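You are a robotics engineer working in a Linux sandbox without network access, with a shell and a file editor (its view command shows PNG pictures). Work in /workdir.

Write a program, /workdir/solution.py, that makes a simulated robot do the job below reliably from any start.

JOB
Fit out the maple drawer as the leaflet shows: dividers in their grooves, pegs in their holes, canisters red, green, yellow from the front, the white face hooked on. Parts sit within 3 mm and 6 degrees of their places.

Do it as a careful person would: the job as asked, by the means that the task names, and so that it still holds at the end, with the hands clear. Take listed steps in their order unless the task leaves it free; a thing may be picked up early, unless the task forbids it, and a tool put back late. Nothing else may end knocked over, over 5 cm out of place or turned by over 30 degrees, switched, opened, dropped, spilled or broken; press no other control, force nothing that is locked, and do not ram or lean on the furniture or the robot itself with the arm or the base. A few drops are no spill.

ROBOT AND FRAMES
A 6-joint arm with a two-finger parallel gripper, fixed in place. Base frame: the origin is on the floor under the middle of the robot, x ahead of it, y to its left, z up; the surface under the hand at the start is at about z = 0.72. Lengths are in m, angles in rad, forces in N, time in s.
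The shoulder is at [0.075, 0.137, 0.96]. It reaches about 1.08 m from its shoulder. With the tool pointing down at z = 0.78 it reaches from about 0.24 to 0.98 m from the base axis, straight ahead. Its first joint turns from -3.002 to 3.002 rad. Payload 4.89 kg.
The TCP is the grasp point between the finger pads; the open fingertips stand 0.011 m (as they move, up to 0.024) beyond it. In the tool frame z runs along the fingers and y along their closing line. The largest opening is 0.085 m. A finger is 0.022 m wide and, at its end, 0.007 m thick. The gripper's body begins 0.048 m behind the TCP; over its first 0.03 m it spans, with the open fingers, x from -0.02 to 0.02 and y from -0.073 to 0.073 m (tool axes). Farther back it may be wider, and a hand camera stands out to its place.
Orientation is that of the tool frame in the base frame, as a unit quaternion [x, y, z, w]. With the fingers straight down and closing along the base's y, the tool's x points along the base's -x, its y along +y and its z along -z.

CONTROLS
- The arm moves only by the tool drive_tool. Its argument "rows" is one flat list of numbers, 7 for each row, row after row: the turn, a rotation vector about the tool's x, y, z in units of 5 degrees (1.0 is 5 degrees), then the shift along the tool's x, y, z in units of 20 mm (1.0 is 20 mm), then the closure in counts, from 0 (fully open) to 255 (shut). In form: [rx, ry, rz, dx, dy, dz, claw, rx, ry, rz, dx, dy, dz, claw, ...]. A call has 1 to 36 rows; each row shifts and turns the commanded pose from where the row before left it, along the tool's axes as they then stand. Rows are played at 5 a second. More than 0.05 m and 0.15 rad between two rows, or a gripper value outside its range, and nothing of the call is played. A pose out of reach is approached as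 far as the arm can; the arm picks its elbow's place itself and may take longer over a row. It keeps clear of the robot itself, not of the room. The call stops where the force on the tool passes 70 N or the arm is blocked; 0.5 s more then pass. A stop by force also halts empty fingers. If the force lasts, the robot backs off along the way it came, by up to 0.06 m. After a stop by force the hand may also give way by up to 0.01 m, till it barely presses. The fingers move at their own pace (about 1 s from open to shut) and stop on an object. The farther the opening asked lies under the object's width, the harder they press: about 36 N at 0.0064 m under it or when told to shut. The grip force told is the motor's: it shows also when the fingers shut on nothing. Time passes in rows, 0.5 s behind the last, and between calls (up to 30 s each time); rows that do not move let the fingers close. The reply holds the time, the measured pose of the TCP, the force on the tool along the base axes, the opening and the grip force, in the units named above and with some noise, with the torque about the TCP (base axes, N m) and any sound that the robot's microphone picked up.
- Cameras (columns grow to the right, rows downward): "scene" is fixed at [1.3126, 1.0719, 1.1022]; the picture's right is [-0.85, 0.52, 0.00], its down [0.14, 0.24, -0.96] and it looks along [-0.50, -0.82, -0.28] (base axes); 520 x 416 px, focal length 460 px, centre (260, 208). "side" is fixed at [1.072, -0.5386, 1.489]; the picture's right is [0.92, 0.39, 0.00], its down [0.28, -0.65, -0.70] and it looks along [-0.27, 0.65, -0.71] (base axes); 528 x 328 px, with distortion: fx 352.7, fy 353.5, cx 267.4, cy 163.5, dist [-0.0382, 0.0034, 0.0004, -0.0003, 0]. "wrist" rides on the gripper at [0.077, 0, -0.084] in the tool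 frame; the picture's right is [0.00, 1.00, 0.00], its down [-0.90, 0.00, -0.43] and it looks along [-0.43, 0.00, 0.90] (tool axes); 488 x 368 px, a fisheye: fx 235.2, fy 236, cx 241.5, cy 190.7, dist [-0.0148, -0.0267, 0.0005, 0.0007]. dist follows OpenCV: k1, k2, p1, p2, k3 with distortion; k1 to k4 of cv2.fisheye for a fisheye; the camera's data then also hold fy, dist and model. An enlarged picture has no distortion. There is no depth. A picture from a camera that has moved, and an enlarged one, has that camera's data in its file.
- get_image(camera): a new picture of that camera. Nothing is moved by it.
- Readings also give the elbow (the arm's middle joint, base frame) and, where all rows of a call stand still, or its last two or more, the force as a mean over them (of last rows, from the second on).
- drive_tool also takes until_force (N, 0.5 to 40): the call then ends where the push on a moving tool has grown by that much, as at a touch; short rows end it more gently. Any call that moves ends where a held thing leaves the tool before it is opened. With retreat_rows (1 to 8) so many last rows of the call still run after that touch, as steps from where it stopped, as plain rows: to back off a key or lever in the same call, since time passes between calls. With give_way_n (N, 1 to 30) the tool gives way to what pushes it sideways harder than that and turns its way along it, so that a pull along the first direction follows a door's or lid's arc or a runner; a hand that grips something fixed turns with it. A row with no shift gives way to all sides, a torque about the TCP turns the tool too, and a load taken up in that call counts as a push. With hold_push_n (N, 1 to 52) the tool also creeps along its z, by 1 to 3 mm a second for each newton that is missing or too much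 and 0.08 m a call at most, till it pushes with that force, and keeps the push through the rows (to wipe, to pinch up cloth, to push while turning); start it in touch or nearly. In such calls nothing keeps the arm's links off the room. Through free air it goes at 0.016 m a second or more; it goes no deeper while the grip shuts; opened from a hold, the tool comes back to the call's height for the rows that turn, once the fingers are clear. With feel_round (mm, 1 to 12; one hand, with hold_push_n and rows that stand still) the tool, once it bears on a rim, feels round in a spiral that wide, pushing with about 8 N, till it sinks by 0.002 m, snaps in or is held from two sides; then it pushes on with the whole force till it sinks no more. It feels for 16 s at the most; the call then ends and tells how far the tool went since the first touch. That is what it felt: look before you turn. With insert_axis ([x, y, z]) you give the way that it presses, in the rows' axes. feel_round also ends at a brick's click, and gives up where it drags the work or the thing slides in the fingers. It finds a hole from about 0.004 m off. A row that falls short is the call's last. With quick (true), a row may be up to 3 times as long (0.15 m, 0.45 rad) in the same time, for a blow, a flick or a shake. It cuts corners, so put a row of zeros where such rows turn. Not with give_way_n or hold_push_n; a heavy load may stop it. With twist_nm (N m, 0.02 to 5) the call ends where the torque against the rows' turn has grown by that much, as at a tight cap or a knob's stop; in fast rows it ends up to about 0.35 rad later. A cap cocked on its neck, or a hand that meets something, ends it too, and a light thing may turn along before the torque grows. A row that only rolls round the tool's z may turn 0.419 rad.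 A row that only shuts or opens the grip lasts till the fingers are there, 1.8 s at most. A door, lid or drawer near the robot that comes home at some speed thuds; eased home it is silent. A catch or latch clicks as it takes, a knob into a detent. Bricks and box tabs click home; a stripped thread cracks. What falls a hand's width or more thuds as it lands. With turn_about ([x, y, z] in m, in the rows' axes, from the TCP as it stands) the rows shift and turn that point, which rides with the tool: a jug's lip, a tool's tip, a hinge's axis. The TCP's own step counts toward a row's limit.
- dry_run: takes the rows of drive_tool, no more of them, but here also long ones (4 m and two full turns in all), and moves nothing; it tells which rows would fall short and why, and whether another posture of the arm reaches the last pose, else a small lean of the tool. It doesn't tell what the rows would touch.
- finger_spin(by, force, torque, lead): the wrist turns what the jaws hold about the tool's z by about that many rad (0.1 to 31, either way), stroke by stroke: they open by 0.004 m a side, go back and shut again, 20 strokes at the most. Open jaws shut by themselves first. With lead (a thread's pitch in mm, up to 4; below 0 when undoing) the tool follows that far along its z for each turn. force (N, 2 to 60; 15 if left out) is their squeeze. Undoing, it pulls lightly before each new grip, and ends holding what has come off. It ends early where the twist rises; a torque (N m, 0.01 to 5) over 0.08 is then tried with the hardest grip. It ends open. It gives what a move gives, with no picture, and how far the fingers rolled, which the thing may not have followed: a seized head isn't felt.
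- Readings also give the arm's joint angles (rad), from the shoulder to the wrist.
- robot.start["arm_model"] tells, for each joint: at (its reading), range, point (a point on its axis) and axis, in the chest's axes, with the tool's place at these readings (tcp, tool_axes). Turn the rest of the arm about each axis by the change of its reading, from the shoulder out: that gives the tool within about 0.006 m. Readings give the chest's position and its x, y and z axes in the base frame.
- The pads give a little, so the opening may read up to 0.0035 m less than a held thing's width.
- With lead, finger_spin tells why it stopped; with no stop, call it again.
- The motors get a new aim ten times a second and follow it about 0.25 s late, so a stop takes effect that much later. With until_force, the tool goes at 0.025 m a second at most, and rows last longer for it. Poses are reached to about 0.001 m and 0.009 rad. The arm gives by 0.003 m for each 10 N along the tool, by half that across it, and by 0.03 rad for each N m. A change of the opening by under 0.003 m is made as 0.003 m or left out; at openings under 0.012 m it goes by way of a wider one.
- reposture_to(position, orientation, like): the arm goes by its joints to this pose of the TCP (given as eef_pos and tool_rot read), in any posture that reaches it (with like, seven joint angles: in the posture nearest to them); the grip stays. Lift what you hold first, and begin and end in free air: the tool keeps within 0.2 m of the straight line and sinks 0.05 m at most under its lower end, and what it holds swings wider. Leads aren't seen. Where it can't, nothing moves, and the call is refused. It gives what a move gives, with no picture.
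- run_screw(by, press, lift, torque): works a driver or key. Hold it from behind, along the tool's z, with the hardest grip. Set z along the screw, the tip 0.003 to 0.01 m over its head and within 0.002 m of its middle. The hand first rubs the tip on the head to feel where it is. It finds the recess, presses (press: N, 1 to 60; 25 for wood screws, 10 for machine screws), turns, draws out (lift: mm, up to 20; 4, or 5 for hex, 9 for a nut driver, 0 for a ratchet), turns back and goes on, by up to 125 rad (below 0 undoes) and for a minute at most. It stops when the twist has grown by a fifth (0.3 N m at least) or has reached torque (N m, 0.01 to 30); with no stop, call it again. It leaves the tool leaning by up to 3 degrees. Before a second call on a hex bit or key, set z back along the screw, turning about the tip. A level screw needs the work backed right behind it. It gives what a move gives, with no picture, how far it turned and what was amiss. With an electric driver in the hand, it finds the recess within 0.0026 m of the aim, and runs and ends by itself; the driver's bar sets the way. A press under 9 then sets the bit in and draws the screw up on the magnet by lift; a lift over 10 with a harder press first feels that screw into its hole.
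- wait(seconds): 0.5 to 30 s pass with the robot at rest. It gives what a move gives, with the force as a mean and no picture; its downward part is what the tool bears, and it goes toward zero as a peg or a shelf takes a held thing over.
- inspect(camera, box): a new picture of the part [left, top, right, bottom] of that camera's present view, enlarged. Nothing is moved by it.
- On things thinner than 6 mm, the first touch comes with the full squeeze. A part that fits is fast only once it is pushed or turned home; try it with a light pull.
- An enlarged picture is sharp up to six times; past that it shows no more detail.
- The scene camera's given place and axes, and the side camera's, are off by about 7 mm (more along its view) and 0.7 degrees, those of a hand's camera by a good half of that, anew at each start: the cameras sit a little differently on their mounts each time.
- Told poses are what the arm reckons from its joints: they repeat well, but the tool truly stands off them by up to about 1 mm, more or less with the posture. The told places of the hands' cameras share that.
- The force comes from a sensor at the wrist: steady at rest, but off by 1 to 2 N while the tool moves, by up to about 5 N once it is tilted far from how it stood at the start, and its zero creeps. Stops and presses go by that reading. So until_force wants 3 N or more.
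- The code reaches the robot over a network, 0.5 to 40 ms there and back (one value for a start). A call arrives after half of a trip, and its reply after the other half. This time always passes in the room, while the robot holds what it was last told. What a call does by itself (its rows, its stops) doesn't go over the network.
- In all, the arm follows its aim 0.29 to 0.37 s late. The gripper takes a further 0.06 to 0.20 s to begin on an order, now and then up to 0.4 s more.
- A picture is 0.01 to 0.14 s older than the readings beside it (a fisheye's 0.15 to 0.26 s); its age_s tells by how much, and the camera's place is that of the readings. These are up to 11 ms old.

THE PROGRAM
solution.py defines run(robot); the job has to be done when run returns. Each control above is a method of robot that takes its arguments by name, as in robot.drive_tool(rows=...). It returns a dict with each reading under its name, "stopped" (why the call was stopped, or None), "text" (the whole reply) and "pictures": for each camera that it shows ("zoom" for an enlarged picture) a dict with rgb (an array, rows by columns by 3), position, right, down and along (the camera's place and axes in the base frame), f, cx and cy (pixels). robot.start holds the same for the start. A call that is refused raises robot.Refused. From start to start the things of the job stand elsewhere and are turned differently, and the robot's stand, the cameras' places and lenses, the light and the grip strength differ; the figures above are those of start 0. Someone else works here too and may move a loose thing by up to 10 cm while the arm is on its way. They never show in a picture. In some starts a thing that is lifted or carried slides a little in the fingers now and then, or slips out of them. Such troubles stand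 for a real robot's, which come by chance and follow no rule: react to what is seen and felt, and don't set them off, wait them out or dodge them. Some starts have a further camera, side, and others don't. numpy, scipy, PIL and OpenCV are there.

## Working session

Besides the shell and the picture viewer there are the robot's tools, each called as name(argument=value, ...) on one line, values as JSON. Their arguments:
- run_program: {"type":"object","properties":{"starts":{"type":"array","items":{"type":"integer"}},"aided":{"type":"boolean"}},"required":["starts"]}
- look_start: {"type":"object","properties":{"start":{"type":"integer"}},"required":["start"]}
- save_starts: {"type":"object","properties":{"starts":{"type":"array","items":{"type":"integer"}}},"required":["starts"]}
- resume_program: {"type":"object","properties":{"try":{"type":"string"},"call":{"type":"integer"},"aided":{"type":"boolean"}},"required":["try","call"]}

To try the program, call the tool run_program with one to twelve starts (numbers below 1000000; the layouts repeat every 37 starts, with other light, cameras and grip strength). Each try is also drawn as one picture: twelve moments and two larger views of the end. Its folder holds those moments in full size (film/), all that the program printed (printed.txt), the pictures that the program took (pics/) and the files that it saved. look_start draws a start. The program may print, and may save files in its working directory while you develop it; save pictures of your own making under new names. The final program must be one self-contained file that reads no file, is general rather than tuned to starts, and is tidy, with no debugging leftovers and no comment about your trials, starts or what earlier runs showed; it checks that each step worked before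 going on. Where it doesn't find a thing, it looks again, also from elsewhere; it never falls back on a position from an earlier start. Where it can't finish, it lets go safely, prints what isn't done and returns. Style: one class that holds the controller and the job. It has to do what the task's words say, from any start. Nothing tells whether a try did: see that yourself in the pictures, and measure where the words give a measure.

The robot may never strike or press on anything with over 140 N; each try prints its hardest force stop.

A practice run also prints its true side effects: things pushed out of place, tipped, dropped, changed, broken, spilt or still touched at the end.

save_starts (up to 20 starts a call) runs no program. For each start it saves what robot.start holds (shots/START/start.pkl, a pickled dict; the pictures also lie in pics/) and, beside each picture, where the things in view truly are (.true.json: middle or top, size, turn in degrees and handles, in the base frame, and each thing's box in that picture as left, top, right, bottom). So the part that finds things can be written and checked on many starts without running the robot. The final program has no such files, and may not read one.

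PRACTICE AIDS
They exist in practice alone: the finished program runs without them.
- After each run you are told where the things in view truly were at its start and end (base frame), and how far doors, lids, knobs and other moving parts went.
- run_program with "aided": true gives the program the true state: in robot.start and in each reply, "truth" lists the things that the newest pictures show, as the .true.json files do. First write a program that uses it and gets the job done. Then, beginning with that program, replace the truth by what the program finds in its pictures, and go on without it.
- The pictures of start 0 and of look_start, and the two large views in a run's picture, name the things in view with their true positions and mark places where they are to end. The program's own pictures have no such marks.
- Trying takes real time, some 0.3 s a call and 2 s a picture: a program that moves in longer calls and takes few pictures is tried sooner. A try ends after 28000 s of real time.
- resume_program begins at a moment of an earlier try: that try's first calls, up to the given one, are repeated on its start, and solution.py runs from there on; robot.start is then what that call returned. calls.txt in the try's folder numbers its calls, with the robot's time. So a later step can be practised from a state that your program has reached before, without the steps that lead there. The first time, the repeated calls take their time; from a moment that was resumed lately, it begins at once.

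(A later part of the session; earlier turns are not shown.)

run_program(starts=[111,112,114,119,120,122,124,126,127,130,108,110])

```text
start 111: the program ran to its end; ended at 581 s after 345 calls; force stops 0; side effects: none; picture: runs/046_start111/film.png
truly, at the start (base frame, m): long notched divider middle [0.879, -0.083, 0.748], turned 100.0 degrees; long plain divider middle [0.872, -0.043, 0.748], turned 100.0 degrees; long plain divider middle [0.886, -0.122, 0.748], turned 100.0 degrees; short notched divider middle [0.9, -0.201, 0.748], turned 100.0 degrees; short notched divider middle [0.893, -0.161, 0.748], turned 100.0 degrees; walnut cup peg middle [0.712, -0.188, 0.759], turned 81.0 degrees; walnut cup peg middle [0.665, -0.181, 0.759], turned 81.0 degrees; walnut cup peg middle [0.721, -0.134, 0.759], turned 81.0 degrees; walnut cup peg middle [0.673, -0.126, 0.759], turned 81.0 degrees; walnut cup peg middle [0.729, -0.079, 0.759], turned 81.0 degrees; walnut cup peg middle [0.682, -0.072, 0.759], turned 81.0 degrees; red canister middle [0.799, 0.601, 0.754], turned 86.0 degrees; green canister middle [0.691, 0.625, 0.754], turned 79.0 degrees; yellow canister middle [0.906, 0.64, 0.754], turned 80.0 degrees; white drawer face middle [0.73, 0.5, 0.771], turned 177.0 degrees; leaflet middle [0.501, 0.19, 0.853], turned 87.0 degrees
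truly, at the end (base frame, m): long notched divider middle [0.815, 0.138, 0.75], turned 90.0 degrees; long plain divider middle [0.816, 0.203, 0.75], turned 90.0 degrees; long plain divider middle [0.816, 0.267, 0.75], turned 90.0 degrees; short notched divider middle [0.849, 0.138, 0.75], turned 180.0 degrees; short notched divider middle [0.781, 0.138, 0.75], turned -180.0 degrees; walnut cup peg middle [0.753, 0.353, 0.763], turned 120.0 degrees; walnut cup peg middle [0.816, 0.299, 0.763], turned 120.0 degrees; walnut cup peg middle [0.754, 0.3, 0.763], turned 90.0 degrees; walnut cup peg middle [0.877, 0.353, 0.763], turned 90.0 degrees; walnut cup peg middle [0.816, 0.353, 0.763], turned 90.0 degrees; walnut cup peg middle [0.877, 0.299, 0.763], turned 90.0 degrees; red canister middle [0.881, 0.234, 0.762], turned 90.0 degrees; green canister middle [0.815, 0.236, 0.762], turned 90.0 degrees; yellow canister middle [0.751, 0.235, 0.762], turned -90.0 degrees; white drawer face middle [0.941, 0.229, 0.768], turned 90.0 degrees
The drawer is fitted out.

END t581 real 784 done xxxxxxxxxxxxxxx

start 112: the program ran to its end; ended at 1689 s after 905 calls; force stops 0; side effects: td tin2 on the floor; picture: runs/046_start112/film.png
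truly, at the start (base frame, m): long notched divider middle [0.855, -0.021, 0.748], turned 91.0 degrees; long plain divider middle [0.855, 0.019, 0.748], turned 91.0 degrees; long plain divider middle [0.856, -0.061, 0.748], turned 91.0 degrees; short notched divider middle [0.858, -0.141, 0.748], turned 91.0 degrees; short notched divider middle [0.857, -0.101, 0.748], turned 91.0 degrees; walnut cup peg middle [0.696, -0.185, 0.759], turned 89.0 degrees; walnut cup peg middle [0.648, -0.184, 0.759], turned 89.0 degrees; walnut cup peg middle [0.696, -0.13, 0.759], turned 89.0 degrees; walnut cup peg middle [0.648, -0.129, 0.759], turned 89.0 degrees; walnut cup peg middle [0.697, -0.075, 0.759], turned 89.0 degrees; walnut cup peg middle [0.649, -0.074, 0.759], turned 89.0 degrees; red canister middle [0.769, 0.641, 0.754], turned 71.0 degrees; green canister middle [0.639, 0.637, 0.754], turned 85.0 degrees; yellow canister middle [0.915, 0.622, 0.754], turned 3.0 degrees; white drawer face middle [0.75, 0.513, 0.771], turned 172.0 degrees; leaflet middle [0.458, 0.15, 0.853], turned 92.0 degrees
truly, at the end (base frame, m): long notched divider middle [0.765, 0.138, 0.75], turned 90.0 degrees; long plain divider middle [0.765, 0.204, 0.75], turned 90.0 degrees; long plain divider middle [0.765, 0.267, 0.75], turned 90.0 degrees; short notched divider middle [0.799, 0.138, 0.75], turned 180.0 degrees; short notched divider middle [0.732, 0.138, 0.75], turned 180.0 degrees; walnut cup peg middle [0.703, 0.354, 0.763], turned 121.0 degrees; walnut cup peg middle [0.766, 0.299, 0.763], turned 120.0 degrees; walnut cup peg middle [0.704, 0.3, 0.763], turned 120.0 degrees; walnut cup peg middle [0.827, 0.353, 0.763], turned 122.0 degrees; walnut cup peg middle [0.765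, 0.353, 0.763], turned 120.0 degrees; walnut cup peg middle [0.828, 0.3, 0.763], turned 120.0 degrees; red canister middle [0.831, 0.236, 0.762], turned 90.0 degrees; green canister middle [0.767, 0.236, 0.762], turned 90.0 degrees; yellow canister middle [0.699, 0.671, 0.032], turned -7.0 degrees; white drawer face middle [0.75, 0.513, 0.771], turned 172.0 degrees
yellow canister: the yellow canister was not found
yellow canister: the yellow canister was not found
yellow canister: the yellow canister was not found
yellow canister: the yellow canister was not found
yellow canister: the yellow canister was not found
Not done: yellow canister, white face

END t1689 real 2263 done xxxxxxxxxxxxx--

start 114: the program ran to its end; ended at 520 s after 333 calls; force stops 0; side effects: none; picture: runs/046_start114/film.png
truly, at the start (base frame, m): long notched divider middle [0.93, -0.176, 0.748], turned 96.0 degrees; long plain divider middle [0.926, -0.136, 0.748], turned 96.0 degrees; long plain divider middle [0.934, -0.216, 0.748], turned 96.0 degrees; short notched divider middle [0.943, -0.295, 0.748], turned 96.0 degrees; short notched divider middle [0.939, -0.255, 0.748], turned 96.0 degrees; walnut cup peg middle [0.701, -0.285, 0.759], turned 70.0 degrees; walnut cup peg middle [0.656, -0.269, 0.759], turned 70.0 degrees; walnut cup peg middle [0.72, -0.234, 0.759], turned 70.0 degrees; walnut cup peg middle [0.675, -0.217, 0.759], turned 70.0 degrees; walnut cup peg middle [0.739, -0.182, 0.759], turned 70.0 degrees; walnut cup peg middle [0.694, -0.165, 0.759], turned 70.0 degrees; red canister middle [0.867, 0.468, 0.754], turned 79.0 degrees; green canister middle [0.69, 0.49, 0.754], turned 107.0 degrees; yellow canister middle [0.997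, 0.457, 0.754], turned -92.0 degrees; white drawer face middle [0.848, 0.315, 0.771], turned 173.0 degrees; leaflet middle [0.523, 0.167, 0.853], turned 87.0 degrees
truly, at the end (base frame, m): long notched divider middle [0.865, -0.013, 0.75], turned 90.0 degrees; long plain divider middle [0.866, 0.053, 0.75], turned 90.0 degrees; long plain divider middle [0.866, 0.116, 0.75], turned 90.0 degrees; short notched divider middle [0.9, -0.013, 0.75], turned 180.0 degrees; short notched divider middle [0.832, -0.013, 0.75], turned 180.0 degrees; walnut cup peg middle [0.804, 0.203, 0.763], turned 89.0 degrees; walnut cup peg middle [0.866, 0.148, 0.763], turned 89.0 degrees; walnut cup peg middle [0.803, 0.149, 0.763], turned 89.0 degrees; walnut cup peg middle [0.928, 0.203, 0.763], turned 89.0 degrees; walnut cup peg middle [0.865, 0.203, 0.763], turned 89.0 degrees; walnut cup peg middle [0.927, 0.149, 0.763], turned 89.0 degrees; red canister middle [0.932, 0.085, 0.762], turned 90.0 degrees; green canister middle [0.866, 0.085, 0.762], turned 90.0 degrees; yellow canister middle [0.8, 0.085, 0.762], turned -90.0 degrees; white drawer face middle [0.991, 0.079, 0.768], turned 90.0 degrees
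The drawer is fitted out.

END t520 real 758 done xxxxxxxxxxxxxxx

start 119: the program ran to its end; ended at 548 s after 338 calls; force stops 0; side effects: none; picture: runs/046_start119/film.png
truly, at the start (base frame, m): long notched divider middle [0.82, -0.059, 0.748], turned 96.0 degrees; long plain divider middle [0.815, -0.019, 0.748], turned 96.0 degrees; long plain divider middle [0.824, -0.099, 0.748], turned 96.0 degrees; short notched divider middle [0.833, -0.178, 0.748], turned 96.0 degrees; short notched divider middle [0.828, -0.138, 0.748], turned 96.0 degrees; walnut cup peg middle [0.643, -0.194, 0.759], turned 74.0 degrees; walnut cup peg middle [0.596, -0.181, 0.759], turned 74.0 degrees; walnut cup peg middle [0.658, -0.141, 0.759], turned 74.0 degrees; walnut cup peg middle [0.612, -0.128, 0.759], turned 74.0 degrees; walnut cup peg middle [0.673, -0.088, 0.759], turned 74.0 degrees; walnut cup peg middle [0.627, -0.075, 0.759], turned 74.0 degrees; red canister middle [0.764, 0.604, 0.754], turned 78.0 degrees; green canister middle [0.541, 0.554, 0.754], turned 90.0 degrees; yellow canister middle [0.92, 0.581, 0.754], turned -154.0 degrees; white drawer face middle [0.732, 0.476, 0.771], turned 179.0 degrees; white tube bulb middle [0.645, -0.41, 0.775], turned 90.0 degrees
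truly, at the end (base frame, m): long notched divider middle [0.764, 0.137, 0.75], turned 90.0 degrees; long plain divider middle [0.765, 0.204, 0.75], turned 90.0 degrees; long plain divider middle [0.765, 0.266, 0.75], turned 90.0 degrees; short notched divider middle [0.798, 0.137, 0.75], turned -180.0 degrees; short notched divider middle [0.729, 0.137, 0.75], turned -180.0 degrees; walnut cup peg middle [0.703, 0.353, 0.763], turned 90.0 degrees; walnut cup peg middle [0.765, 0.298, 0.763], turned 90.0 degrees; walnut cup peg middle [0.703, 0.299, 0.763], turned 90.0 degrees; walnut cup peg middle [0.827, 0.353, 0.763], turned 90.0 degrees; walnut cup peg middle [0.765, 0.353, 0.763], turned 90.0 degrees; walnut cup peg middle [0.827, 0.299, 0.763], turned 90.0 degrees; red canister middle [0.83, 0.235, 0.762], turned 90.0 degrees; green canister middle [0.765, 0.235, 0.762], turned 90.0 degrees; yellow canister middle [0.699, 0.236, 0.762], turned 90.0 degrees; white drawer face middle [0.891, 0.229, 0.767], turned 90.0 degrees
The drawer is fitted out.

END t548 real 734 done xxxxxxxxxxxxxxx

start 120: the program ran to its end; ended at 555 s after 352 calls; force stops 0; side effects: none; picture: runs/046_start120/film.png
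truly, at the start (base frame, m): long notched divider middle [0.906, -0.011, 0.748], turned 86.0 degrees; long plain divider middle [0.909, 0.029, 0.748], turned 86.0 degrees; long plain divider middle [0.903, -0.051, 0.748], turned 86.0 degrees; short notched divider middle [0.898, -0.13, 0.748], turned 86.0 degrees; short notched divider middle [0.901, -0.09, 0.748], turned 86.0 degrees; walnut cup peg middle [0.715, -0.196, 0.759], turned 68.0 degrees; walnut cup peg middle [0.67, -0.178, 0.759], turned 68.0 degrees; walnut cup peg middle [0.735, -0.145, 0.759], turned 68.0 degrees; walnut cup peg middle [0.691, -0.127, 0.759], turned 68.0 degrees; walnut cup peg middle [0.756, -0.094, 0.759], turned 68.0 degrees; walnut cup peg middle [0.712, -0.076, 0.759], turned 68.0 degrees; red canister middle [0.812, 0.639, 0.754], turned 72.0 degrees; green canister middle [0.708, 0.622, 0.754], turned 78.0 degrees; yellow canister middle [0.917, 0.625, 0.754], turned -57.0 degrees; white drawer face middle [0.832, 0.476, 0.771], turned -168.0 degrees; leaflet middle [0.495, 0.182, 0.853], turned 82.0 degrees
truly, at the end (base frame, m): long notched divider middle [0.816, 0.138, 0.75], turned 90.0 degrees; long plain divider middle [0.816, 0.203, 0.75], turned 90.0 degrees; long plain divider middle [0.816, 0.266, 0.75], turned 90.0 degrees; short notched divider middle [0.85, 0.138, 0.75], turned -180.0 degrees; short notched divider middle [0.783, 0.138, 0.75], turned 180.0 degrees; walnut cup peg middle [0.754, 0.353, 0.763], turned 90.0 degrees; walnut cup peg middle [0.816, 0.299, 0.763], turned 65.0 degrees; walnut cup peg middle [0.754, 0.299, 0.763], turned 90.0 degrees; walnut cup peg middle [0.877, 0.354, 0.763], turned 90.0 degrees; walnut cup peg middle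 [0.816, 0.353, 0.763], turned 89.0 degrees; walnut cup peg middle [0.878, 0.299, 0.763], turned 89.0 degrees; red canister middle [0.882, 0.235, 0.762], turned 90.0 degrees; green canister middle [0.816, 0.235, 0.762], turned 90.0 degrees; yellow canister middle [0.751, 0.235, 0.762], turned -90.0 degrees; white drawer face middle [0.941, 0.23, 0.768], turned 90.0 degrees
The drawer is fitted out.

END t555 real 766 done xxxxxxxxxxxxxxx

start 122: the program ran to its end; ended at 541 s after 343 calls; force stops 0; side effects: none; picture: runs/046_start122/film.png
truly, at the start (base frame, m): long notched divider middle [0.943, -0.215, 0.748], turned 66.0 degrees; long plain divider middle [0.959, -0.178, 0.748], turned 66.0 degrees; long plain divider middle [0.927, -0.251, 0.748], turned 66.0 degrees; short notched divider middle [0.894, -0.324, 0.748], turned 66.0 degrees; short notched divider middle [0.91, -0.288, 0.748], turned 66.0 degrees; walnut cup peg middle [0.729, -0.256, 0.759], turned 102.0 degrees; walnut cup peg middle [0.682, -0.266, 0.759], turned 102.0 degrees; walnut cup peg middle [0.717, -0.203, 0.759], turned 102.0 degrees; walnut cup peg middle [0.67, -0.213, 0.759], turned 102.0 degrees; walnut cup peg middle [0.705, -0.149, 0.759], turned 102.0 degrees; walnut cup peg middle [0.659, -0.159, 0.759], turned 102.0 degrees; red canister middle [0.876, 0.476, 0.754], turned -119.0 degrees; green canister middle [0.686, 0.479, 0.754], turned 82.0 degrees; yellow canister middle [0.987, 0.49, 0.754], turned 76.0 degrees; white drawer face middle [0.823, 0.366, 0.771], turned -178.0 degrees; leaflet middle [0.519, 0.12, 0.853], turned 91.0 degrees
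truly, at the end (base frame, m): long notched divider middle [0.864, -0.015, 0.75], turned 90.0 degrees; long plain divider middle [0.865, 0.051, 0.75], turned 89.0 degrees; long plain divider middle [0.865, 0.114, 0.75], turned 90.0 degrees; short notched divider middle [0.897, -0.015, 0.75], turned 180.0 degrees; short notched divider middle [0.83, -0.015, 0.75], turned 179.0 degrees; walnut cup peg middle [0.804, 0.202, 0.763], turned 119.0 degrees; walnut cup peg middle [0.865, 0.147, 0.763], turned 148.0 degrees; walnut cup peg middle [0.803, 0.147, 0.763], turned 119.0 degrees; walnut cup peg middle [0.928, 0.201, 0.763], turned 119.0 degrees; walnut cup peg middle [0.866, 0.201, 0.763], turned 119.0 degrees; walnut cup peg middle [0.928, 0.146, 0.763], turned 119.0 degrees; red canister middle [0.931, 0.082, 0.762], turned -90.0 degrees; green canister middle [0.865, 0.084, 0.762], turned 90.0 degrees; yellow canister middle [0.8, 0.083, 0.762], turned 90.0 degrees; white drawer face middle [0.99, 0.077, 0.768], turned 90.0 degrees
The drawer is fitted out.

END t540 real 813 done xxxxxxxxxxxxxxx

start 124: the program ran to its end; ended at 666 s after 420 calls; force stops 0; side effects: none; picture: runs/046_start124/film.png
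truly, at the start (base frame, m): long notched divider middle [0.89, -0.02, 0.748], turned 94.0 degrees; long plain divider middle [0.887, 0.02, 0.748], turned 94.0 degrees; long plain divider middle [0.892, -0.059, 0.748], turned 94.0 degrees; short notched divider middle [0.898, -0.139, 0.748], turned 94.0 degrees; short notched divider middle [0.895, -0.099, 0.748], turned 94.0 degrees; walnut cup peg middle [0.737, -0.152, 0.759], turned 97.0 degrees; walnut cup peg middle [0.689, -0.158, 0.759], turned 97.0 degrees; walnut cup peg middle [0.73, -0.097, 0.759], turned 97.0 degrees; walnut cup peg middle [0.682, -0.103, 0.759], turned 97.0 degrees; walnut cup peg middle [0.723, -0.043, 0.759], turned 97.0 degrees; walnut cup peg middle [0.676, -0.048, 0.759], turned 97.0 degrees; red canister middle [0.818, 0.591, 0.754], turned 46.0 degrees; green canister middle [0.667, 0.603, 0.754], turned 64.0 degrees; yellow canister middle [0.912, 0.581, 0.754], turned 82.0 degrees; white drawer face middle [0.783, 0.492, 0.771], turned 179.0 degrees; peg block middle [0.706, -0.1, 0.728], turned 97.0 degrees
truly, at the end (base frame, m): long notched divider middle [0.815, 0.138, 0.75], turned 90.0 degrees; long plain divider middle [0.815, 0.203, 0.75], turned 90.0 degrees; long plain divider middle [0.815, 0.266, 0.75], turned 90.0 degrees; short notched divider middle [0.849, 0.138, 0.75], turned 180.0 degrees; short notched divider middle [0.781, 0.138, 0.75], turned 180.0 degrees; walnut cup peg middle [0.754, 0.353, 0.763], turned 152.0 degrees; walnut cup peg middle [0.815, 0.299, 0.763], turned 121.0 degrees; walnut cup peg middle [0.754, 0.298, 0.763], turned 121.0 degrees; walnut cup peg middle [0.877, 0.353, 0.763], turned 123.0 degrees; walnut cup peg middle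 [0.815, 0.353, 0.763], turned 121.0 degrees; walnut cup peg middle [0.877, 0.299, 0.763], turned 121.0 degrees; red canister middle [0.881, 0.235, 0.762], turned 90.0 degrees; green canister middle [0.816, 0.236, 0.762], turned 90.0 degrees; yellow canister middle [0.75, 0.235, 0.762], turned 90.0 degrees; white drawer face middle [0.941, 0.229, 0.768], turned 90.0 degrees
long notched divider: the long notched divider slipped out of the fingers
peg 6: the peg 6 slipped out of the fingers
The drawer is fitted out.

END t666 real 907 done xxxxxxxxxxxxxxx

start 126: the program ran to its end; ended at 566 s after 354 calls; force stops 0; side effects: none; picture: runs/046_start126/film.png
truly, at the start (base frame, m): long notched divider middle [0.837, -0.137, 0.748], turned 111.0 degrees; long plain divider middle [0.823, -0.099, 0.748], turned 111.0 degrees; long plain divider middle [0.852, -0.174, 0.748], turned 111.0 degrees; short notched divider middle [0.88, -0.249, 0.748], turned 111.0 degrees; short notched divider middle [0.866, -0.212, 0.748], turned 111.0 degrees; walnut cup peg middle [0.666, -0.206, 0.759], turned 82.0 degrees; walnut cup peg middle [0.619, -0.2, 0.759], turned 82.0 degrees; walnut cup peg middle [0.674, -0.152, 0.759], turned 82.0 degrees; walnut cup peg middle [0.627, -0.145, 0.759], turned 82.0 degrees; walnut cup peg middle [0.682, -0.097, 0.759], turned 82.0 degrees; walnut cup peg middle [0.634, -0.091, 0.759], turned 82.0 degrees; red canister middle [0.761, 0.597, 0.754], turned 84.0 degrees; green canister middle [0.596, 0.568, 0.754], turned 87.0 degrees; yellow canister middle [0.929, 0.586, 0.754], turned 92.0 degrees; white drawer face middle [0.734, 0.44, 0.771], turned 176.0 degrees; peg block middle [0.65, -0.148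, 0.728], turned 82.0 degrees
truly, at the end (base frame, m): long notched divider middle [0.765, 0.087, 0.75], turned 90.0 degrees; long plain divider middle [0.766, 0.153, 0.75], turned 90.0 degrees; long plain divider middle [0.766, 0.217, 0.75], turned 90.0 degrees; short notched divider middle [0.799, 0.087, 0.75], turned 180.0 degrees; short notched divider middle [0.732, 0.087, 0.75], turned 180.0 degrees; walnut cup peg middle [0.704, 0.303, 0.763], turned 120.0 degrees; walnut cup peg middle [0.765, 0.249, 0.763], turned 120.0 degrees; walnut cup peg middle [0.704, 0.249, 0.763], turned 120.0 degrees; walnut cup peg middle [0.827, 0.303, 0.763], turned 120.0 degrees; walnut cup peg middle [0.766, 0.303, 0.763], turned 90.0 degrees; walnut cup peg middle [0.827, 0.249, 0.763], turned 90.0 degrees; red canister middle [0.832, 0.185, 0.762], turned 90.0 degrees; green canister middle [0.765, 0.186, 0.762], turned 90.0 degrees; yellow canister middle [0.701, 0.186, 0.762], turned 90.0 degrees; white drawer face middle [0.891, 0.179, 0.767], turned 90.0 degrees
front short divider: the drawer had to be looked for again
The drawer is fitted out.

END t566 real 835 done xxxxxxxxxxxxxxx

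start 127: the program ran to its end; ended at 534 s after 339 calls; force stops 0; side effects: none; picture: runs/046_start127/film.png
truly, at the start (base frame, m): long notched divider middle [0.875, -0.071, 0.748], turned 107.0 degrees; long plain divider middle [0.863, -0.033, 0.748], turned 107.0 degrees; long plain divider middle [0.887, -0.109, 0.748], turned 107.0 degrees; short notched divider middle [0.91, -0.186, 0.748], turned 107.0 degrees; short notched divider middle [0.898, -0.147, 0.748], turned 107.0 degrees; walnut cup peg middle [0.676, -0.229, 0.759], turned 68.0 degrees; walnut cup peg middle [0.632, -0.211, 0.759], turned 68.0 degrees; walnut cup peg middle [0.697, -0.178, 0.759], turned 68.0 degrees; walnut cup peg middle [0.652, -0.16, 0.759], turned 68.0 degrees; walnut cup peg middle [0.718, -0.127, 0.759], turned 68.0 degrees; walnut cup peg middle [0.673, -0.109, 0.759], turned 68.0 degrees; red canister middle [0.811, 0.569, 0.754], turned 76.0 degrees; green canister middle [0.628, 0.585, 0.754], turned 106.0 degrees; yellow canister middle [0.941, 0.588, 0.754], turned 85.0 degrees; white drawer face middle [0.768, 0.483, 0.771], turned -180.0 degrees; white tube bulb middle [0.695, -0.46, 0.775], turned 90.0 degrees
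truly, at the end (base frame, m): long notched divider middle [0.815, 0.088, 0.75], turned 90.0 degrees; long plain divider middle [0.815, 0.154, 0.75], turned 90.0 degrees; long plain divider middle [0.816, 0.217, 0.75], turned 90.0 degrees; short notched divider middle [0.848, 0.087, 0.75], turned -180.0 degrees; short notched divider middle [0.781, 0.088, 0.75], turned -180.0 degrees; walnut cup peg middle [0.754, 0.303, 0.763], turned 90.0 degrees; walnut cup peg middle [0.815, 0.249, 0.763], turned 90.0 degrees; walnut cup peg middle [0.753, 0.249, 0.763], turned 90.0 degrees; walnut cup peg middle [0.877, 0.303, 0.763], turned 90.0 degrees; walnut cup peg middle [0.815, 0.304, 0.763], turned 90.0 degrees; walnut cup peg middle [0.877, 0.249, 0.763], turned 90.0 degrees; red canister middle [0.88, 0.185, 0.762], turned 90.0 degrees; green canister middle [0.815, 0.186, 0.762], turned 90.0 degrees; yellow canister middle [0.75, 0.185, 0.762], turned 90.0 degrees; white drawer face middle [0.941, 0.179, 0.768], turned 90.0 degrees
The drawer is fitted out.

END t534 real 790 done xxxxxxxxxxxxxxx

start 130: the program ran to its end; ended at 525 s after 342 calls; force stops 0; side effects: none; picture: runs/046_start130/film.png
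truly, at the start (base frame, m): long notched divider middle [0.917, -0.171, 0.748], turned 82.0 degrees; long plain divider middle [0.923, -0.131, 0.748], turned 82.0 degrees; long plain divider middle [0.911, -0.21, 0.748], turned 82.0 degrees; short notched divider middle [0.9, -0.29, 0.748], turned 82.0 degrees; short notched divider middle [0.906, -0.25, 0.748], turned 82.0 degrees; walnut cup peg middle [0.737, -0.262, 0.759], turned 86.0 degrees; walnut cup peg middle [0.689, -0.258, 0.759], turned 86.0 degrees; walnut cup peg middle [0.741, -0.207, 0.759], turned 86.0 degrees; walnut cup peg middle [0.693, -0.204, 0.759], turned 86.0 degrees; walnut cup peg middle [0.745, -0.152, 0.759], turned 86.0 degrees; walnut cup peg middle [0.697, -0.149, 0.759], turned 86.0 degrees; red canister middle [0.862, 0.458, 0.754], turned 102.0 degrees; green canister middle [0.7, 0.495, 0.754], turned 82.0 degrees; yellow canister middle [0.989, 0.477, 0.754], turned -69.0 degrees; white drawer face middle [0.777, 0.345, 0.771], turned 178.0 degrees; leaflet middle [0.545, 0.032, 0.853], turned 93.0 degrees
truly, at the end (base frame, m): long notched divider middle [0.865, -0.013, 0.75], turned 90.0 degrees; long plain divider middle [0.865, 0.053, 0.75], turned 90.0 degrees; long plain divider middle [0.866, 0.116, 0.75], turned 90.0 degrees; short notched divider middle [0.899, -0.012, 0.75], turned -180.0 degrees; short notched divider middle [0.831, -0.012, 0.75], turned 180.0 degrees; walnut cup peg middle [0.804, 0.202, 0.763], turned 119.0 degrees; walnut cup peg middle [0.865, 0.149, 0.763], turned 120.0 degrees; walnut cup peg middle [0.803, 0.148, 0.763], turned 120.0 degrees; walnut cup peg middle [0.927, 0.203, 0.763], turned 120.0 degrees; walnut cup peg middle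 [0.865, 0.202, 0.763], turned 120.0 degrees; walnut cup peg middle [0.927, 0.148, 0.763], turned 120.0 degrees; red canister middle [0.93, 0.085, 0.762], turned 90.0 degrees; green canister middle [0.865, 0.085, 0.762], turned 90.0 degrees; yellow canister middle [0.8, 0.085, 0.762], turned -90.0 degrees; white drawer face middle [0.99, 0.079, 0.768], turned 90.0 degrees
The drawer is fitted out.

END t525 real 722 done xxxxxxxxxxxxxxx

start 108: the program ran to its end; ended at 831 s after 516 calls; force stops 0; side effects: none; picture: runs/046_start108/film.png
truly, at the start (base frame, m): long notched divider middle [0.933, -0.151, 0.748], turned 88.0 degrees; long plain divider middle [0.934, -0.111, 0.748], turned 88.0 degrees; long plain divider middle [0.932, -0.191, 0.748], turned 88.0 degrees; short notched divider middle [0.93, -0.271, 0.748], turned 88.0 degrees; short notched divider middle [0.931, -0.231, 0.748], turned 88.0 degrees; walnut cup peg middle [0.645, -0.227, 0.759], turned 65.0 degrees; walnut cup peg middle [0.601, -0.207, 0.759], turned 65.0 degrees; walnut cup peg middle [0.668, -0.177, 0.759], turned 65.0 degrees; walnut cup peg middle [0.624, -0.157, 0.759], turned 65.0 degrees; walnut cup peg middle [0.691, -0.127, 0.759], turned 65.0 degrees; walnut cup peg middle [0.647, -0.107, 0.759], turned 65.0 degrees; red canister middle [0.865, 0.521, 0.754], turned 105.0 degrees; green canister middle [0.777, 0.454, 0.754], turned -12.0 degrees; yellow canister middle [0.996, 0.494, 0.754], turned 74.0 degrees; white drawer face middle [0.862, 0.347, 0.771], turned -179.0 degrees; peg block middle [0.646, -0.167, 0.728], turned 65.0 degrees
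truly, at the end (base frame, m): long notched divider middle [0.859, 0.037, 0.75], turned 89.0 degrees; long plain divider middle [0.861, 0.102, 0.75], turned 89.0 degrees; long plain divider middle [0.861, 0.165, 0.75], turned 89.0 degrees; short notched divider middle [0.893, 0.036, 0.75], turned 180.0 degrees; short notched divider middle [0.825, 0.038, 0.75], turned 179.0 degrees; walnut cup peg middle [0.799, 0.253, 0.763], turned 74.0 degrees; walnut cup peg middle [0.861, 0.198, 0.763], turned 74.0 degrees; walnut cup peg middle [0.799, 0.198, 0.763], turned 85.0 degrees; walnut cup peg middle [0.923, 0.251, 0.763], turned 78.0 degrees; walnut cup peg middle [0.862, 0.252, 0.763], turned 88.0 degrees; walnut cup peg middle [0.923, 0.196, 0.763], turned 39.0 degrees; red canister middle [0.927, 0.134, 0.762], turned 90.0 degrees; green canister middle [0.861, 0.134, 0.762], turned -91.0 degrees; yellow canister middle [0.796, 0.136, 0.762], turned 89.0 degrees; white drawer face middle [0.986, 0.127, 0.768], turned 89.0 degrees
The drawer is fitted out.

END t831 real 1248 done xxxxxxxxxxxxxxx

start 110: the program ran to its end; ended at 538 s after 342 calls; force stops 0; side effects: none; picture: runs/046_start110/film.png
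truly, at the start (base frame, m): long notched divider middle [0.894, -0.064, 0.748], turned 65.0 degrees; long plain divider middle [0.91, -0.028, 0.748], turned 65.0 degrees; long plain divider middle [0.877, -0.101, 0.748], turned 65.0 degrees; short notched divider middle [0.844, -0.173, 0.748], turned 65.0 degrees; short notched divider middle [0.86, -0.137, 0.748], turned 65.0 degrees; walnut cup peg middle [0.658, -0.114, 0.759], turned 83.0 degrees; walnut cup peg middle [0.61, -0.108, 0.759], turned 83.0 degrees; walnut cup peg middle [0.665, -0.059, 0.759], turned 83.0 degrees; walnut cup peg middle [0.617, -0.053, 0.759], turned 83.0 degrees; walnut cup peg middle [0.672, -0.005, 0.759], turned 83.0 degrees; walnut cup peg middle [0.624, 0.001, 0.759], turned 83.0 degrees; red canister middle [0.812, 0.622, 0.754], turned 94.0 degrees; green canister middle [0.702, 0.606, 0.754], turned 112.0 degrees; yellow canister middle [0.917, 0.615, 0.754], turned 68.0 degrees; white drawer face middle [0.815, 0.483, 0.771], turned 175.0 degrees; white tube bulb middle [0.695, -0.41, 0.775], turned 90.0 degrees
truly, at the end (base frame, m): long notched divider middle [0.816, 0.138, 0.75], turned 90.0 degrees; long plain divider middle [0.815, 0.204, 0.75], turned 90.0 degrees; long plain divider middle [0.816, 0.267, 0.75], turned 90.0 degrees; short notched divider middle [0.849, 0.137, 0.75], turned 180.0 degrees; short notched divider middle [0.781, 0.137, 0.75], turned 180.0 degrees; walnut cup peg middle [0.753, 0.353, 0.763], turned 90.0 degrees; walnut cup peg middle [0.816, 0.299, 0.763], turned 90.0 degrees; walnut cup peg middle [0.753, 0.3, 0.763], turned 90.0 degrees; walnut cup peg middle [0.877, 0.354, 0.763], turned 90.0 degrees; walnut cup peg middle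 [0.815, 0.353, 0.763], turned 90.0 degrees; walnut cup peg middle [0.877, 0.3, 0.763], turned 90.0 degrees; red canister middle [0.882, 0.236, 0.762], turned 90.0 degrees; green canister middle [0.816, 0.236, 0.762], turned 90.0 degrees; yellow canister middle [0.75, 0.236, 0.762], turned 90.0 degrees; white drawer face middle [0.941, 0.229, 0.768], turned 90.0 degrees
The drawer is fitted out.

END t538 real 749 done xxxxxxxxxxxxxxx
```

```bash
cd /workdir; sed -n '/fit_part yellow/,$p' runs/046_start112/dev.txt | grep -v STATE | cut -c1-200 | head -50; echo; sed -n '/fit_part red/,$p' runs/046_start108/dev.txt | grep -v STATE| cut -c1-200 | head -80
```

```text
> fit_part yellow canister t385
> make_room yellow canister t385
> move_leaflet t385
> search_leaflet t385
  #263 t390.6 12r [ 667.1  153.  1238.2] F [-0.89, -0.83, 1.3] T [0.09, 0.01, 0.01] w85.3 
    scan white 264 [0.89, 0.69, 0.68] (457.35 148.29 719.30|2.06 0.00 0.00)
    fit white [264] q0.81 (457.26 148.60 719.41|2.04 -0.01 0.01) d (-0.08 0.31 0.11|-0.02 -0.01 0.01)
    fit white [264] q0.82 (457.35 148.52 719.47|2.04 -0.02 0.01) d (0.09 -0.08 0.06|-0.01 -0.01 0.00)
    fit white [264] q0.58 (455.64 194.71 719.37|1.99 -0.02 -0.00) d (-0.46 0.19 0.07|-0.37 -0.02 -0.00)
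    fit white [264] q0.82 (457.34 148.48 719.44|2.04 -0.02 0.00) d (0.10 -1.26 0.06|0.05 -0.01 0.01)
    fit white [264] q0.59 (455.94 185.23 719.36|2.02 -0.01 -0.00) d (-1.20 5.73 0.06|-0.04 -0.01 -0.00)
    fit white [264] q0.82 (457.32 148.45 719.41|2.04 -0.02 0.00) d (0.08 0.70 0.05|0.02 -0.01 0.00)
  leaflet (457.32 148.45 719.41|2.04 0.00 0.00) []
  #265 t394.9 16r [ 376.   145.3 1026.8] F [-2.88, 0.13, -1.14] T [-0.05, -0.37, -0.04] w50.4 
  #266 t395.8 1r [ 385.   145.1 1011.3] F [-2.6, 0.3, -1.0] T [-0.06, -0.37, -0.05] w50.4 
  #267 t398.2 9r until_force=4 [406.3 145.7 974.6] F [-2.4, -0.3, -1.0] T [0.01, -0.34, -0.02] w50.4 
  #268 t399.8 1r [406.6 146.4 975.4] F [-2.35, 0.48, 0.08] T [-0.07, -0.4, -0.02] w2.9 
  #269 t405.0 23r [407.7 -93.4 975.7] F [-2.1, 0.7, 1.1] T [-0.19, -0.35, -0.25] w2.9 
  #270 t407.0 1r [407.7 -93.4 976. ] F [-2.81, 0.19, -1.44] T [-0.04, -0.4, -0.03] w49.9 
  #271 t408.4 4r [ 377.4  -94.  1025.6] F [-2.6, 0.0, -1.1] T [-0.03, -0.39, -0.05] w49.9 
> search_leaflet t408
  #272 t412.2 16r [ 680.7  -82.1 1237.7] F [-0.62, 0.01, 1.8] T [0.08, -0.03, 0.0] w85.3 
    scan white 273 [0.96, 0.7, 0.68] (455.69 -85.73 719.77|1.92 0.00 0.00)
    fit white [273] q0.80 (455.66 -85.13 719.88|2.09 -0.02 0.00) d (-0.01 0.61 0.11|0.17 -0.02 0.00)
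    fit white [273] q0.81 (455.79 -85.12 719.96|2.10 -0.04 0.00) d (0.14 0.00 0.08|0.00 -0.02 0.00)
    fit white [273] q0.60 (454.07 -44.83 719.82|2.10 -0.01 0.00) d (-0.50 -2.83 0.05|-0.42 -0.01 0.00)
    fit white [273] q0.80 (455.72 -85.09 719.90|2.10 -0.03 0.00) d (0.17 4.70 0.08|-0.01 -0.02 0.00)
    fit white [273] q0.62 (454.54 -57.32 719.83|2.11 -0.01 -0.00) d (-1.00 3.46 0.06|-0.40 -0.01 -0.00)
    fit white [273] q0.81 (455.71 -85.08 719.91|2.10 -0.03 0.00) d (0.15 2.22 0.07|-0.01 -0.02 0.00)
  leaflet (455.79 -85.12 719.96|2.10 0.00 0.00) []
> take yellow canister t412
  #274 t418.2 22r [884.2 610.9 820. ] F [-2.66, 0.9, -1.02] T [-0.01, -0.48, -0.13] w85.3 
> check_place yellow canister t418
    scan yellow 275 [0.88] (912.85 618.60 720.45|-86.36 0.00 0.00)
    fit yellow [275] q0.81 (915.09 621.48 720.13|-86.81 0.08 -0.01) d (-2.73 2.41 -0.32|-0.44 0.08 -0.01)
    fit yellow [275] q0.80 (915.07 621.48 720.14|-86.82 0.08 -0.01) d (0.86 -0.31 -0.32|1.38 0.08 -0.01)
  = 2.1010859114818787 q0.80 (0.86 -0.31 -0.32|1.38 0.08 -0.01)
  #276 t419.2 2r [890.3 611.7 806.7] F [-2.8, 0.4, -1.6] T [-0.02, -0.42, -0.14] w85.3 
  #277 t421.1 6r until_force=5 [901.6 616.5 780.4] F [-3.0, 0.3, -1.1] T [-0.03, -0.41, -0.13] w85.3 
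  #278 t423.1 1r [901.3 616.6 780.6] F [-3.42, 0.32, 0.32] T [-0.01, -0.42, -0.16] w69.2 
  #279 t424.2 3r [901.6 616.4 799.3] F [-3.15, 0.27, -2.13] T [-0.05, -0.43, -0.14] w69.2 
  took cost 46 open 85 slant 39 grip (4.64 -14.27 59.00|108.00 -39.00 0.00) rest (0.00 0.00 0.00|0.00 0.00 0.00)
> set_down yellow canister t424
  #280 t426.8 9r [674.3 618.1 802.5] F [-3.91, -0.16, -2.41] T [0.03, -0.43, -0.11] w69.2 
  #281 t429.4 9r until_force=4 [674.5 617.7 780.8] F [-3.0, 0.3, -1.1] T [0.02, -0.44, -0.13] w69.2 stopped in row 9: the force on the tool changed by as much as was aske
> let_go yellow canister t429
  #282 t430.6 1r [674.5 617.7 780.9] F [-3.12, 0.35, -1.1] T [-0.05, -0.39, -0.13] w85.3 
  #283 t432.0 4r [655.9 611.3 819.1] F [-3.28, 0.19, -1.42] T [-0.03, -0.45, -0.16] w85.3 
  left (687.39 622.28 720.00|-87.22 0.00 0.00)
> take yellow canister t432

> fit_part red canister t331
> take red canister t331
  #228 t333.4 11r [857.  518.8 836.7] F [0.3, -0.13, -0.21] T [0.03, -0.06, 0.02] w72.0 
> check_place red canister t333
    scan red 229 [0.86] (863.56 520.64 720.03|17.78 0.00 0.00)
    fit red [229] q0.85 (864.25 519.97 720.46|15.40 -0.03 -0.02) d (0.45 -0.85 0.44|-2.38 -0.03 -0.02)
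    fit red [229] q0.84 (864.25 519.97 720.46|15.40 -0.03 -0.02) d (0.49 -0.82 0.43|0.62 -0.03 -0.02)
  = 1.053762569480189 q0.84 (0.49 -0.82 0.43|0.62 -0.03 -0.02)
  #230 t334.5 2r [859.8 519.5 822. ] F [0.7, -0.5, 0.2] T [0.06, 0.1, 0.03] w72.0 
  #231 t336.5 7r until_force=5 [862.9 520.9 795.6] F [-0.1, -1.0, 0.6] T [0.14, -0.01, 0.05] w72.0 
  #232 t338.5 1r [862.5 521.3 793.4] F [0.36, -0.65, 0.2] T [0.1, 0.06, 0.03] w52.0 
  #233 t339.7 3r [862.6 519.9 811. ] F [0.08, -0.67, -1.31] T [0.11, 0.07, 0.04] w52.0 
  took cost 23 open 72 slant 10 grip (-2.08 0.00 70.50|0.00 -10.00 0.00) rest False
> put_in red canister t340
  #234 t343.8 16r [929.8 135.9 887.7] F [0.85, -0.53, -1.17] T [0.05, 0.09, 0.02] w52.0 
> sight red canister t344
    fit red [235] q0.74 (931.83 134.45 814.02|0.26 0.62 -0.26) d (0.24 0.03 -1.12|0.00 0.92 0.00)
    fit maple [236] q0.94 (864.55 130.40 719.94|0.01 0.01 0.01) d (0.06 0.46 0.00|-0.05 -0.00 0.00)
  grasp (-2.45 0.90 74.23|-0.00 -10.92 -0.00) drawer (864.55 130.40 719.94|0.01 0.01 0.01) None held (931.92 134.49 813.91|0.28 0.63 -0.25)
  #237 t345.3 4r [929.  136.5 877.3] F [0.71, -0.37, -0.83] T [0.02, 0.16, 0.04] w52.0 
  #238 t346.9 5r [929.4 136.4 865.2] F [0.06, -0.17, -0.93] T [0.02, 0.02, 0.01] w52.0 
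  #239 t348.9 7r [928.7 135.7 841.2] F [0.72, -0.73, -0.64] T [0.08, 0.15, 0.03] w52.0 
  #240 t351.7 11r until_force=14 [929.1 136.2 801.5] F [-0.04, -0.01, 3.56] T [0.07, 0.2, 0.02] w52.0 
> let_go red canister t352
  #241 t353.3 1r [929.  136.2 801.6] F [0.37, -0.07, 0.42] T [-0.03, 0.03, 0.01] w61.2 
  #242 t354.9 5r [928.4 136.4 876.8] F [0.45, -0.4, 0.17] T [0.03, 0.08, 0.01] w61.2 
> is_seated red canister t355
> shows_in_place red canister t355
    fit red [243] q0.74 (930.62 135.42 728.80|0.15 0.00 0.01) d (0.07 0.10 0.87|0.14 -0.01 0.00)
  = True q0.74 (0.07 0.10 0.87|0.14 -0.01 0.00)
> fit_part green canister t355
> take green canister t355
  #244 t358.2 13r [777.  453.7 834.2] F [-0.17, -0.07, 0.14] T [0.05, -0.03, 0.03] w72.0 
> check_place green canister t358
    scan green 245 [0.77] (776.26 453.16 720.01|76.58 0.00 0.00)
    fit green [245] q0.86 (777.00 453.80 719.77|77.71 -0.02 0.03) d (0.79 -0.57 -0.24|1.13 -0.02 0.03)
    fit green [245] q0.86 (777.00 453.80 719.77|77.71 -0.02 0.03) d (0.78 -0.59 -0.24|-0.03 -0.02 0.03)
  = 1.0040232787643297 q0.86 (0.78 -0.59 -0.24|-0.03 -0.02 0.03)
  #246 t359.3 2r [776.4 454.2 818.6] F [0.3, -0.5, 0.2] T [0.09, 0.04, 0.03] w72.0 
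  #247 t361.3 7r until_force=5 [776.9 453.8 787.6] F [-0.1, -0.2, 0.0] T [0.03, -0.01, 0.03] w72.0 
  #248 t363.3 1r [776.7 453.9 787.6] F [-0.3, -0.21, 0.49] T [0.05, -0.04, 0.03] w52.0 
  #249 t364.5 3r [776.5 454.  807.9] F [0.24, -0.37, -1.33] T [0.03, 0.05, 0.01] w52.0 
  took cost 1 open 72 slant 0 grip (0.00 0.00 68.50|0.00 0.00 0.00) rest False
> put_in green canister t364
  #250 t368.7 17r [865.3 136.3 879.6] F [0.61, -0.3, -1.25] T [0.03, 0.04, 0.0] w52.0 
> sight green canister t369
    fit green [251] q0.67 (863.98 134.98 812.41|0.15 0.25 -0.12) d (-1.18 0.03 1.40|-0.01 0.19 0.00)
    fit maple [252] q0.96 (864.52 130.45 719.94|-0.07 0.01 0.01) d (-0.03 0.05 -0.00|-0.09 0.00 0.00)
  grasp (0.96 0.89 67.44|0.01 -0.19 -0.00) drawer (864.52 130.45 719.94|-0.07 0.01 0.01) None held (863.98 135.09 812.40|0.15 0.25 -0.11)
  #253 t370.3 4r [865.9 135.9 870.4] F [0.48, -0.55, -1.03] T [0.08, 0.07, 0.01] w52.0 
  #254 t371.9 5r [865.9 136.  858.1] F [0.47, -0.36, -0.67] T [0.03, 0.11, 0.02] w52.0 
  #255 t373.9 7r [866.  136.  833.7] F [-0.06, -0.34, -0.65] T [0.09, 0.01, 0.02] w52.0 
  #256 t376.7 11r until_force=14 [866.1 136.3 795.8] F [-2.13, -0.5, 7.51] T [0.12, 0.03, 0.02] w52.0 
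> let_go green canister t377
  #257 t378.5 1r [866.2 136.3 795.9] F [0.0, -0.35, 0.45] T [0.06, 0.01, 0.01] w61.2 
  #258 t380.1 5r [866.1 136.1 869.6] F [-0.19, -0.26, 0.4] T [0.06, -0.01, 0.01] w61.2 
> is_seated green canister t380
> shows_in_place green canister t380
    fit green [259] q0.73 (865.29 135.37 728.83|-0.26 0.01 0.02) d (0.76 0.02 0.89|-0.19 0.00 0.01)
  = True q0.73 (0.76 0.02 0.89|-0.19 0.00 0.01)
> fit_part yellow canister t380
> make_room yellow canister t380
> move_leaflet t380
> search_leaflet t380
  #260 t387.2 13r [ 666.1  147.8 1239.3] F [-1.48, 0.61, 1.22] T [-0.09, -0.06, 0.03] w85.2 
    scan white 261 [0.73, 0.65, 0.61] (543.96 152.05 720.27|3.92 0.00 0.00)
    fit white [261] q0.78 (543.85 150.22 720.35|3.99 -0.01 0.01) d (-0.24 -1.82 0.08|0.07 -0.01 0.01)
    fit white [261] q0.79 (544.11 150.54 720.42|4.06 -0.03 0.01) d (0.28 0.30 0.07|0.07 -0.02 0.00)
    fit white [261] q0.61 (544.65 139.23 720.33|4.01 -0.02 -0.00) d (-0.58 -0.29 0.06|0.40 -0.02 -0.00)
    fit white [261] q0.79 (544.12 150.54 720.40|4.06 -0.03 0.00) d (0.26 -3.69 0.07|0.04 -0.02 0.00)
    fit white [261] q0.61 (542.17 172.83 720.32|3.92 -0.02 -0.00) d (-0.91 -5.42 0.05|-0.00 -0.02 -0.00)
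    fit white [261] q0.79 (544.10 150.54 720.39|4.06 -0.03 0.00) d (0.40 0.12 0.07|0.14 -0.02 0.00)
  leaflet (544.12 150.54 720.40|4.06 0.00 0.00) []
  #262 t391.6 16r [ 463.5  145.7 1027.7] F [1.12, -0.72, -0.04] T [0.07, 0.17, 0.09] w49.9 
  #263 t392.4 1r [ 472.6  145.3 1011.7] F [0.9, -0.9, 0.2] T [0.1, 0.1, 0.09] w49.9 
  #264 t394.8 9r until_force=4 [493.9 146.6 975.3] F [0.8, -0.9, -0.6] T [0.11, 0.02, 0.11] w49.9 
  #265 t396.8 1r [494.2 146.7 976. ] F [1.11, -0.91, 0.16] T [0.11, 0.04, 0.16] w2.9 
  #266 t403.8 32r [ 393.3 -125.9  975.9] F [1.2, -0.7, -0.8] T [0.04, 0.22, 0.05] w2.9 
  #267 t405.4 1r [ 393.5 -125.9  975.2] F [0.95, -0.81, -0.05] T [0.13, 0.13, 0.12] w49.6 
  #268 t406.6 3r [ 363.4 -127.7 1027.8] F [1.3, -0.9, -0.6] T [0.11, 0.09, 0.08] w49.6 
```

View /workdir/runs/046_start112/film.png

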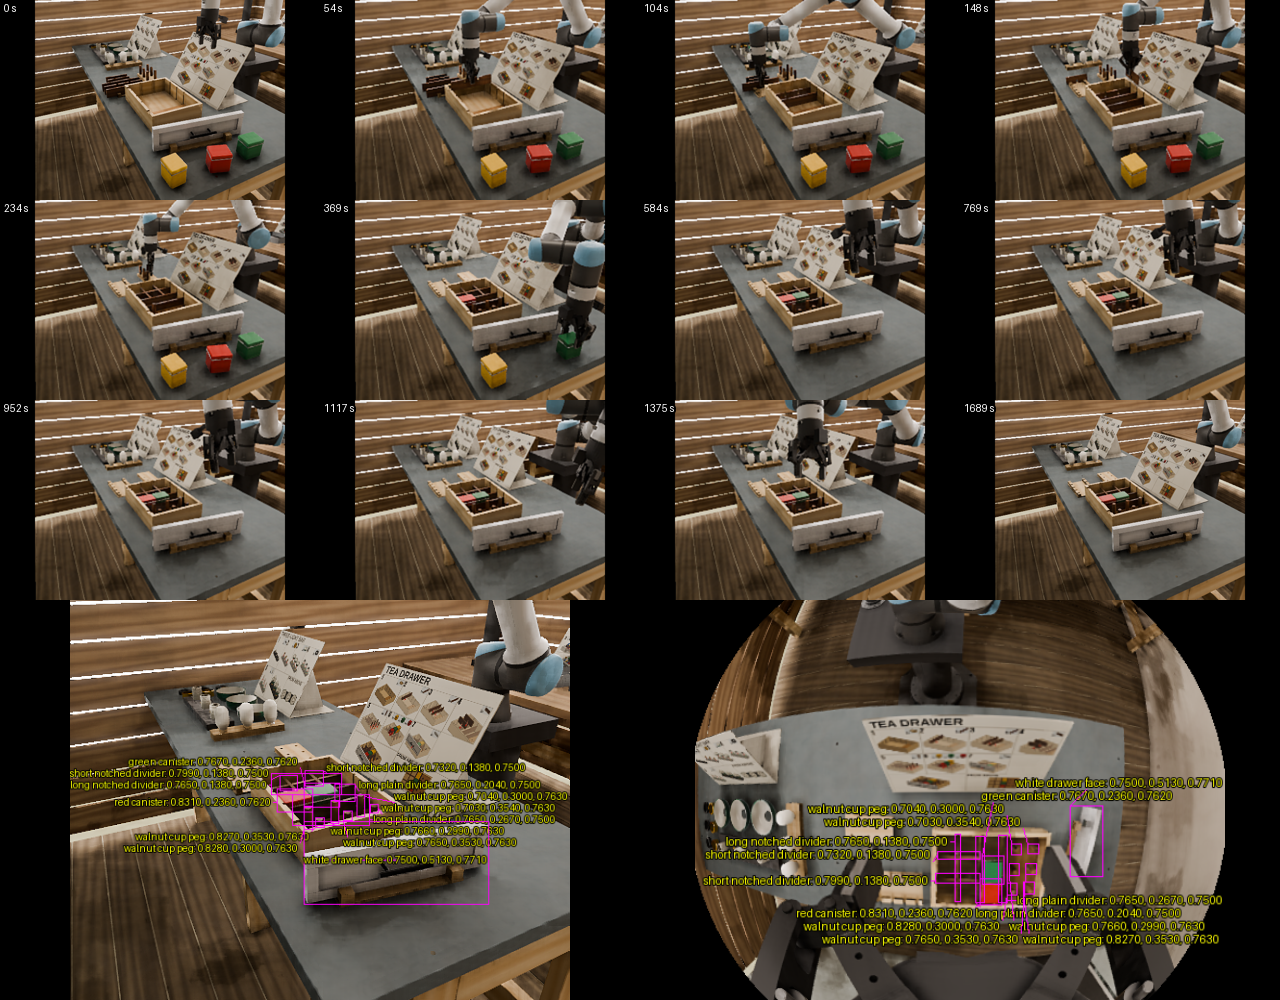

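```bash
cd /workdir && sed -n '/fit_part yellow/,$p' runs/046_start112/dev.txt | grep -v STATE | cut -c1-200 | sed -n 50,85p; ls runs/046_start112/pics | sed -n '1,400p' | grep -E '^(27[0-9]|28[0-9]|29[0-9])' | tr '\n' ' '; grep -n STATE runs/046_start112/dev.txt | cut -c1-60 | sed -n 25,45p
```

```text
> take yellow canister t432
  #284 t435.2 13r [687.4 622.5 835. ] F [-1.11, -0.58, 0.12] T [0.04, -0.14, 0.0] w72.3 
> check_place yellow canister t435
    scan yellow 285 [0.79] (693.64 622.28 720.00|98.78 0.00 0.00)
    fit yellow [285] q0.90 (693.73 622.68 720.87|98.17 -0.03 -0.00) d (0.39 -0.15 0.87|-0.62 -0.03 -0.00)
    fit yellow [285] q0.29 (688.29 622.09 720.52|98.01 0.03 -0.01) d (-0.23 -0.89 0.52|5.23 0.03 -0.01)
  = 8.074084247781165 q0.29 (-0.23 -0.89 0.52|5.23 0.03 -0.01)
  not taken cost 1 open 72 slant 0 grip (0.00 0.00 68.50|0.00 0.00 0.00) rest False
> take yellow canister t435
  #286 t436.5 3r [694.4 622.2 835.6] F [-1.02, -0.02, -0.14] T [0.0, -0.13, 0.01] w72.3 
> check_place yellow canister t436
    scan yellow 287 [0.81] (693.73 621.43 720.87|98.85 0.00 0.00)
    fit yellow [287] q0.84 (693.35 622.56 721.05|98.25 -0.04 0.01) d (1.17 0.20 0.19|-0.60 -0.04 0.01)
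    fit yellow [287] q0.84 (693.35 622.58 721.05|98.25 -0.07 0.00) d (-0.05 0.39 0.19|0.08 -0.04 0.01)
  = 0.4388369038921444 q0.84 (-0.05 0.39 0.19|0.08 -0.04 0.01)
  #288 t437.7 2r [693.  622.4 820. ] F [-1.0, 0.0, 0.0] T [0.0, -0.15, 0.0] w72.3 
  #289 t439.7 7r until_force=5 [693.2 622.4 789.6] F [-0.7, -0.1, 0.1] T [0.02, -0.11, 0.02] w72.3 
  #290 t441.6 1r [693.1 622.4 789.6] F [-0.9, -0.29, 0.1] T [0.02, -0.12, 0.01] w52.0 
  #291 t442.9 3r [693.  622.4 809.3] F [-1.05, -0.34, -1.29] T [0.05, -0.15, 0.0] w52.0 
  took cost 2 open 72 slant 0 grip (0.00 0.00 68.50|0.00 0.00 0.00) rest False
> put_in yellow canister t443
  #292 t444.7 20r [693.4 569.7 909.4] F [-0.3, 0.1, -0.4] T [-0.01, -0.05, 0.01] w7.5 stopped in row 5: the held thing left the tool; the commanded pose is  heard: thud
yellow canister: the yellow canister slipped out of the fingers
> locate yellow canister t445
> find_strayed yellow canister t445
  #293 t445.9 3r [693.4 569.9 909.5] F [-0.38, 0.06, -0.4] T [-0.05, -0.04, 0.01] w0.0 
  #294 t447.7 6r [707.2 585.6 955.4] F [-1.21, 0.01, 0.2] T [0.06, -0.17, 0.01] w85.3 
  #296 t450.8 12r [703.6 615.2 957.9] F [-1.03, -0.49, 0.19] T [0.06, -0.15, 0.02] w85.3 
  #298 t452.2 4r [661.2 600.1 955.7] F [-1.35, -0.1, -0.62] T [0.0, -0.22, -0.02] w85.3 
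  #300 t455.3 12r [662.6 648.4 955. ] F [-1.43, -0.41, 0.02] T [0.03, -0.15, 0.01] w85.3 
  hunt [295, 297, 299, 301] [0.0, -0.02, -0.08] (699.12 235.81 728.35|-0.02 0.00 0.01) 2s
  #302 t462.0 19r [761.7 191.2 954.8] F [-0.9, -0.18, -0.49] T [0.0, -0.13, 0.01] w85.3 
  #304 t465.2 13r [833.1 240.  947.4] F [-0.41, -0.43, 0.75] T [0.1, 0.01, 0.01] w84.8 
  #306 t467.2 6r [726.5 225.  955.4] F [-1.48, -0.02, -0.26] T [-0.01, -0.2, -0.01] w85.3 
  #308 t470.2 12r [749.2 267.3 954.9] F [-1.13, -0.11, -0.46] T [0.0, -0.15, 0.01] w84.8 
  hunt [303, 305, 307, 309] [0.0, -0.02, -0.17] (693.75 569.67 840.85|85.06 0.08 -0.08) 2s
275_zoom.json 275_zoom.png 276_zoom.json 276_zoom.png 283_zoom.json 283_zoom.png 285_zoom.json 285_zoom.png 292_zoom.json 292_zoom.png 293_zoom.json 293_zoom.png 830:STATE 568
836:STATE 570
842:STATE 572
848:STATE 574
855:STATE 576
862:STATE 578
865:STATE 578
898:STATE 623
931:STATE 668
964:STATE 713
997:STATE 758
1030:STATE 803
1063:STATE 848
```

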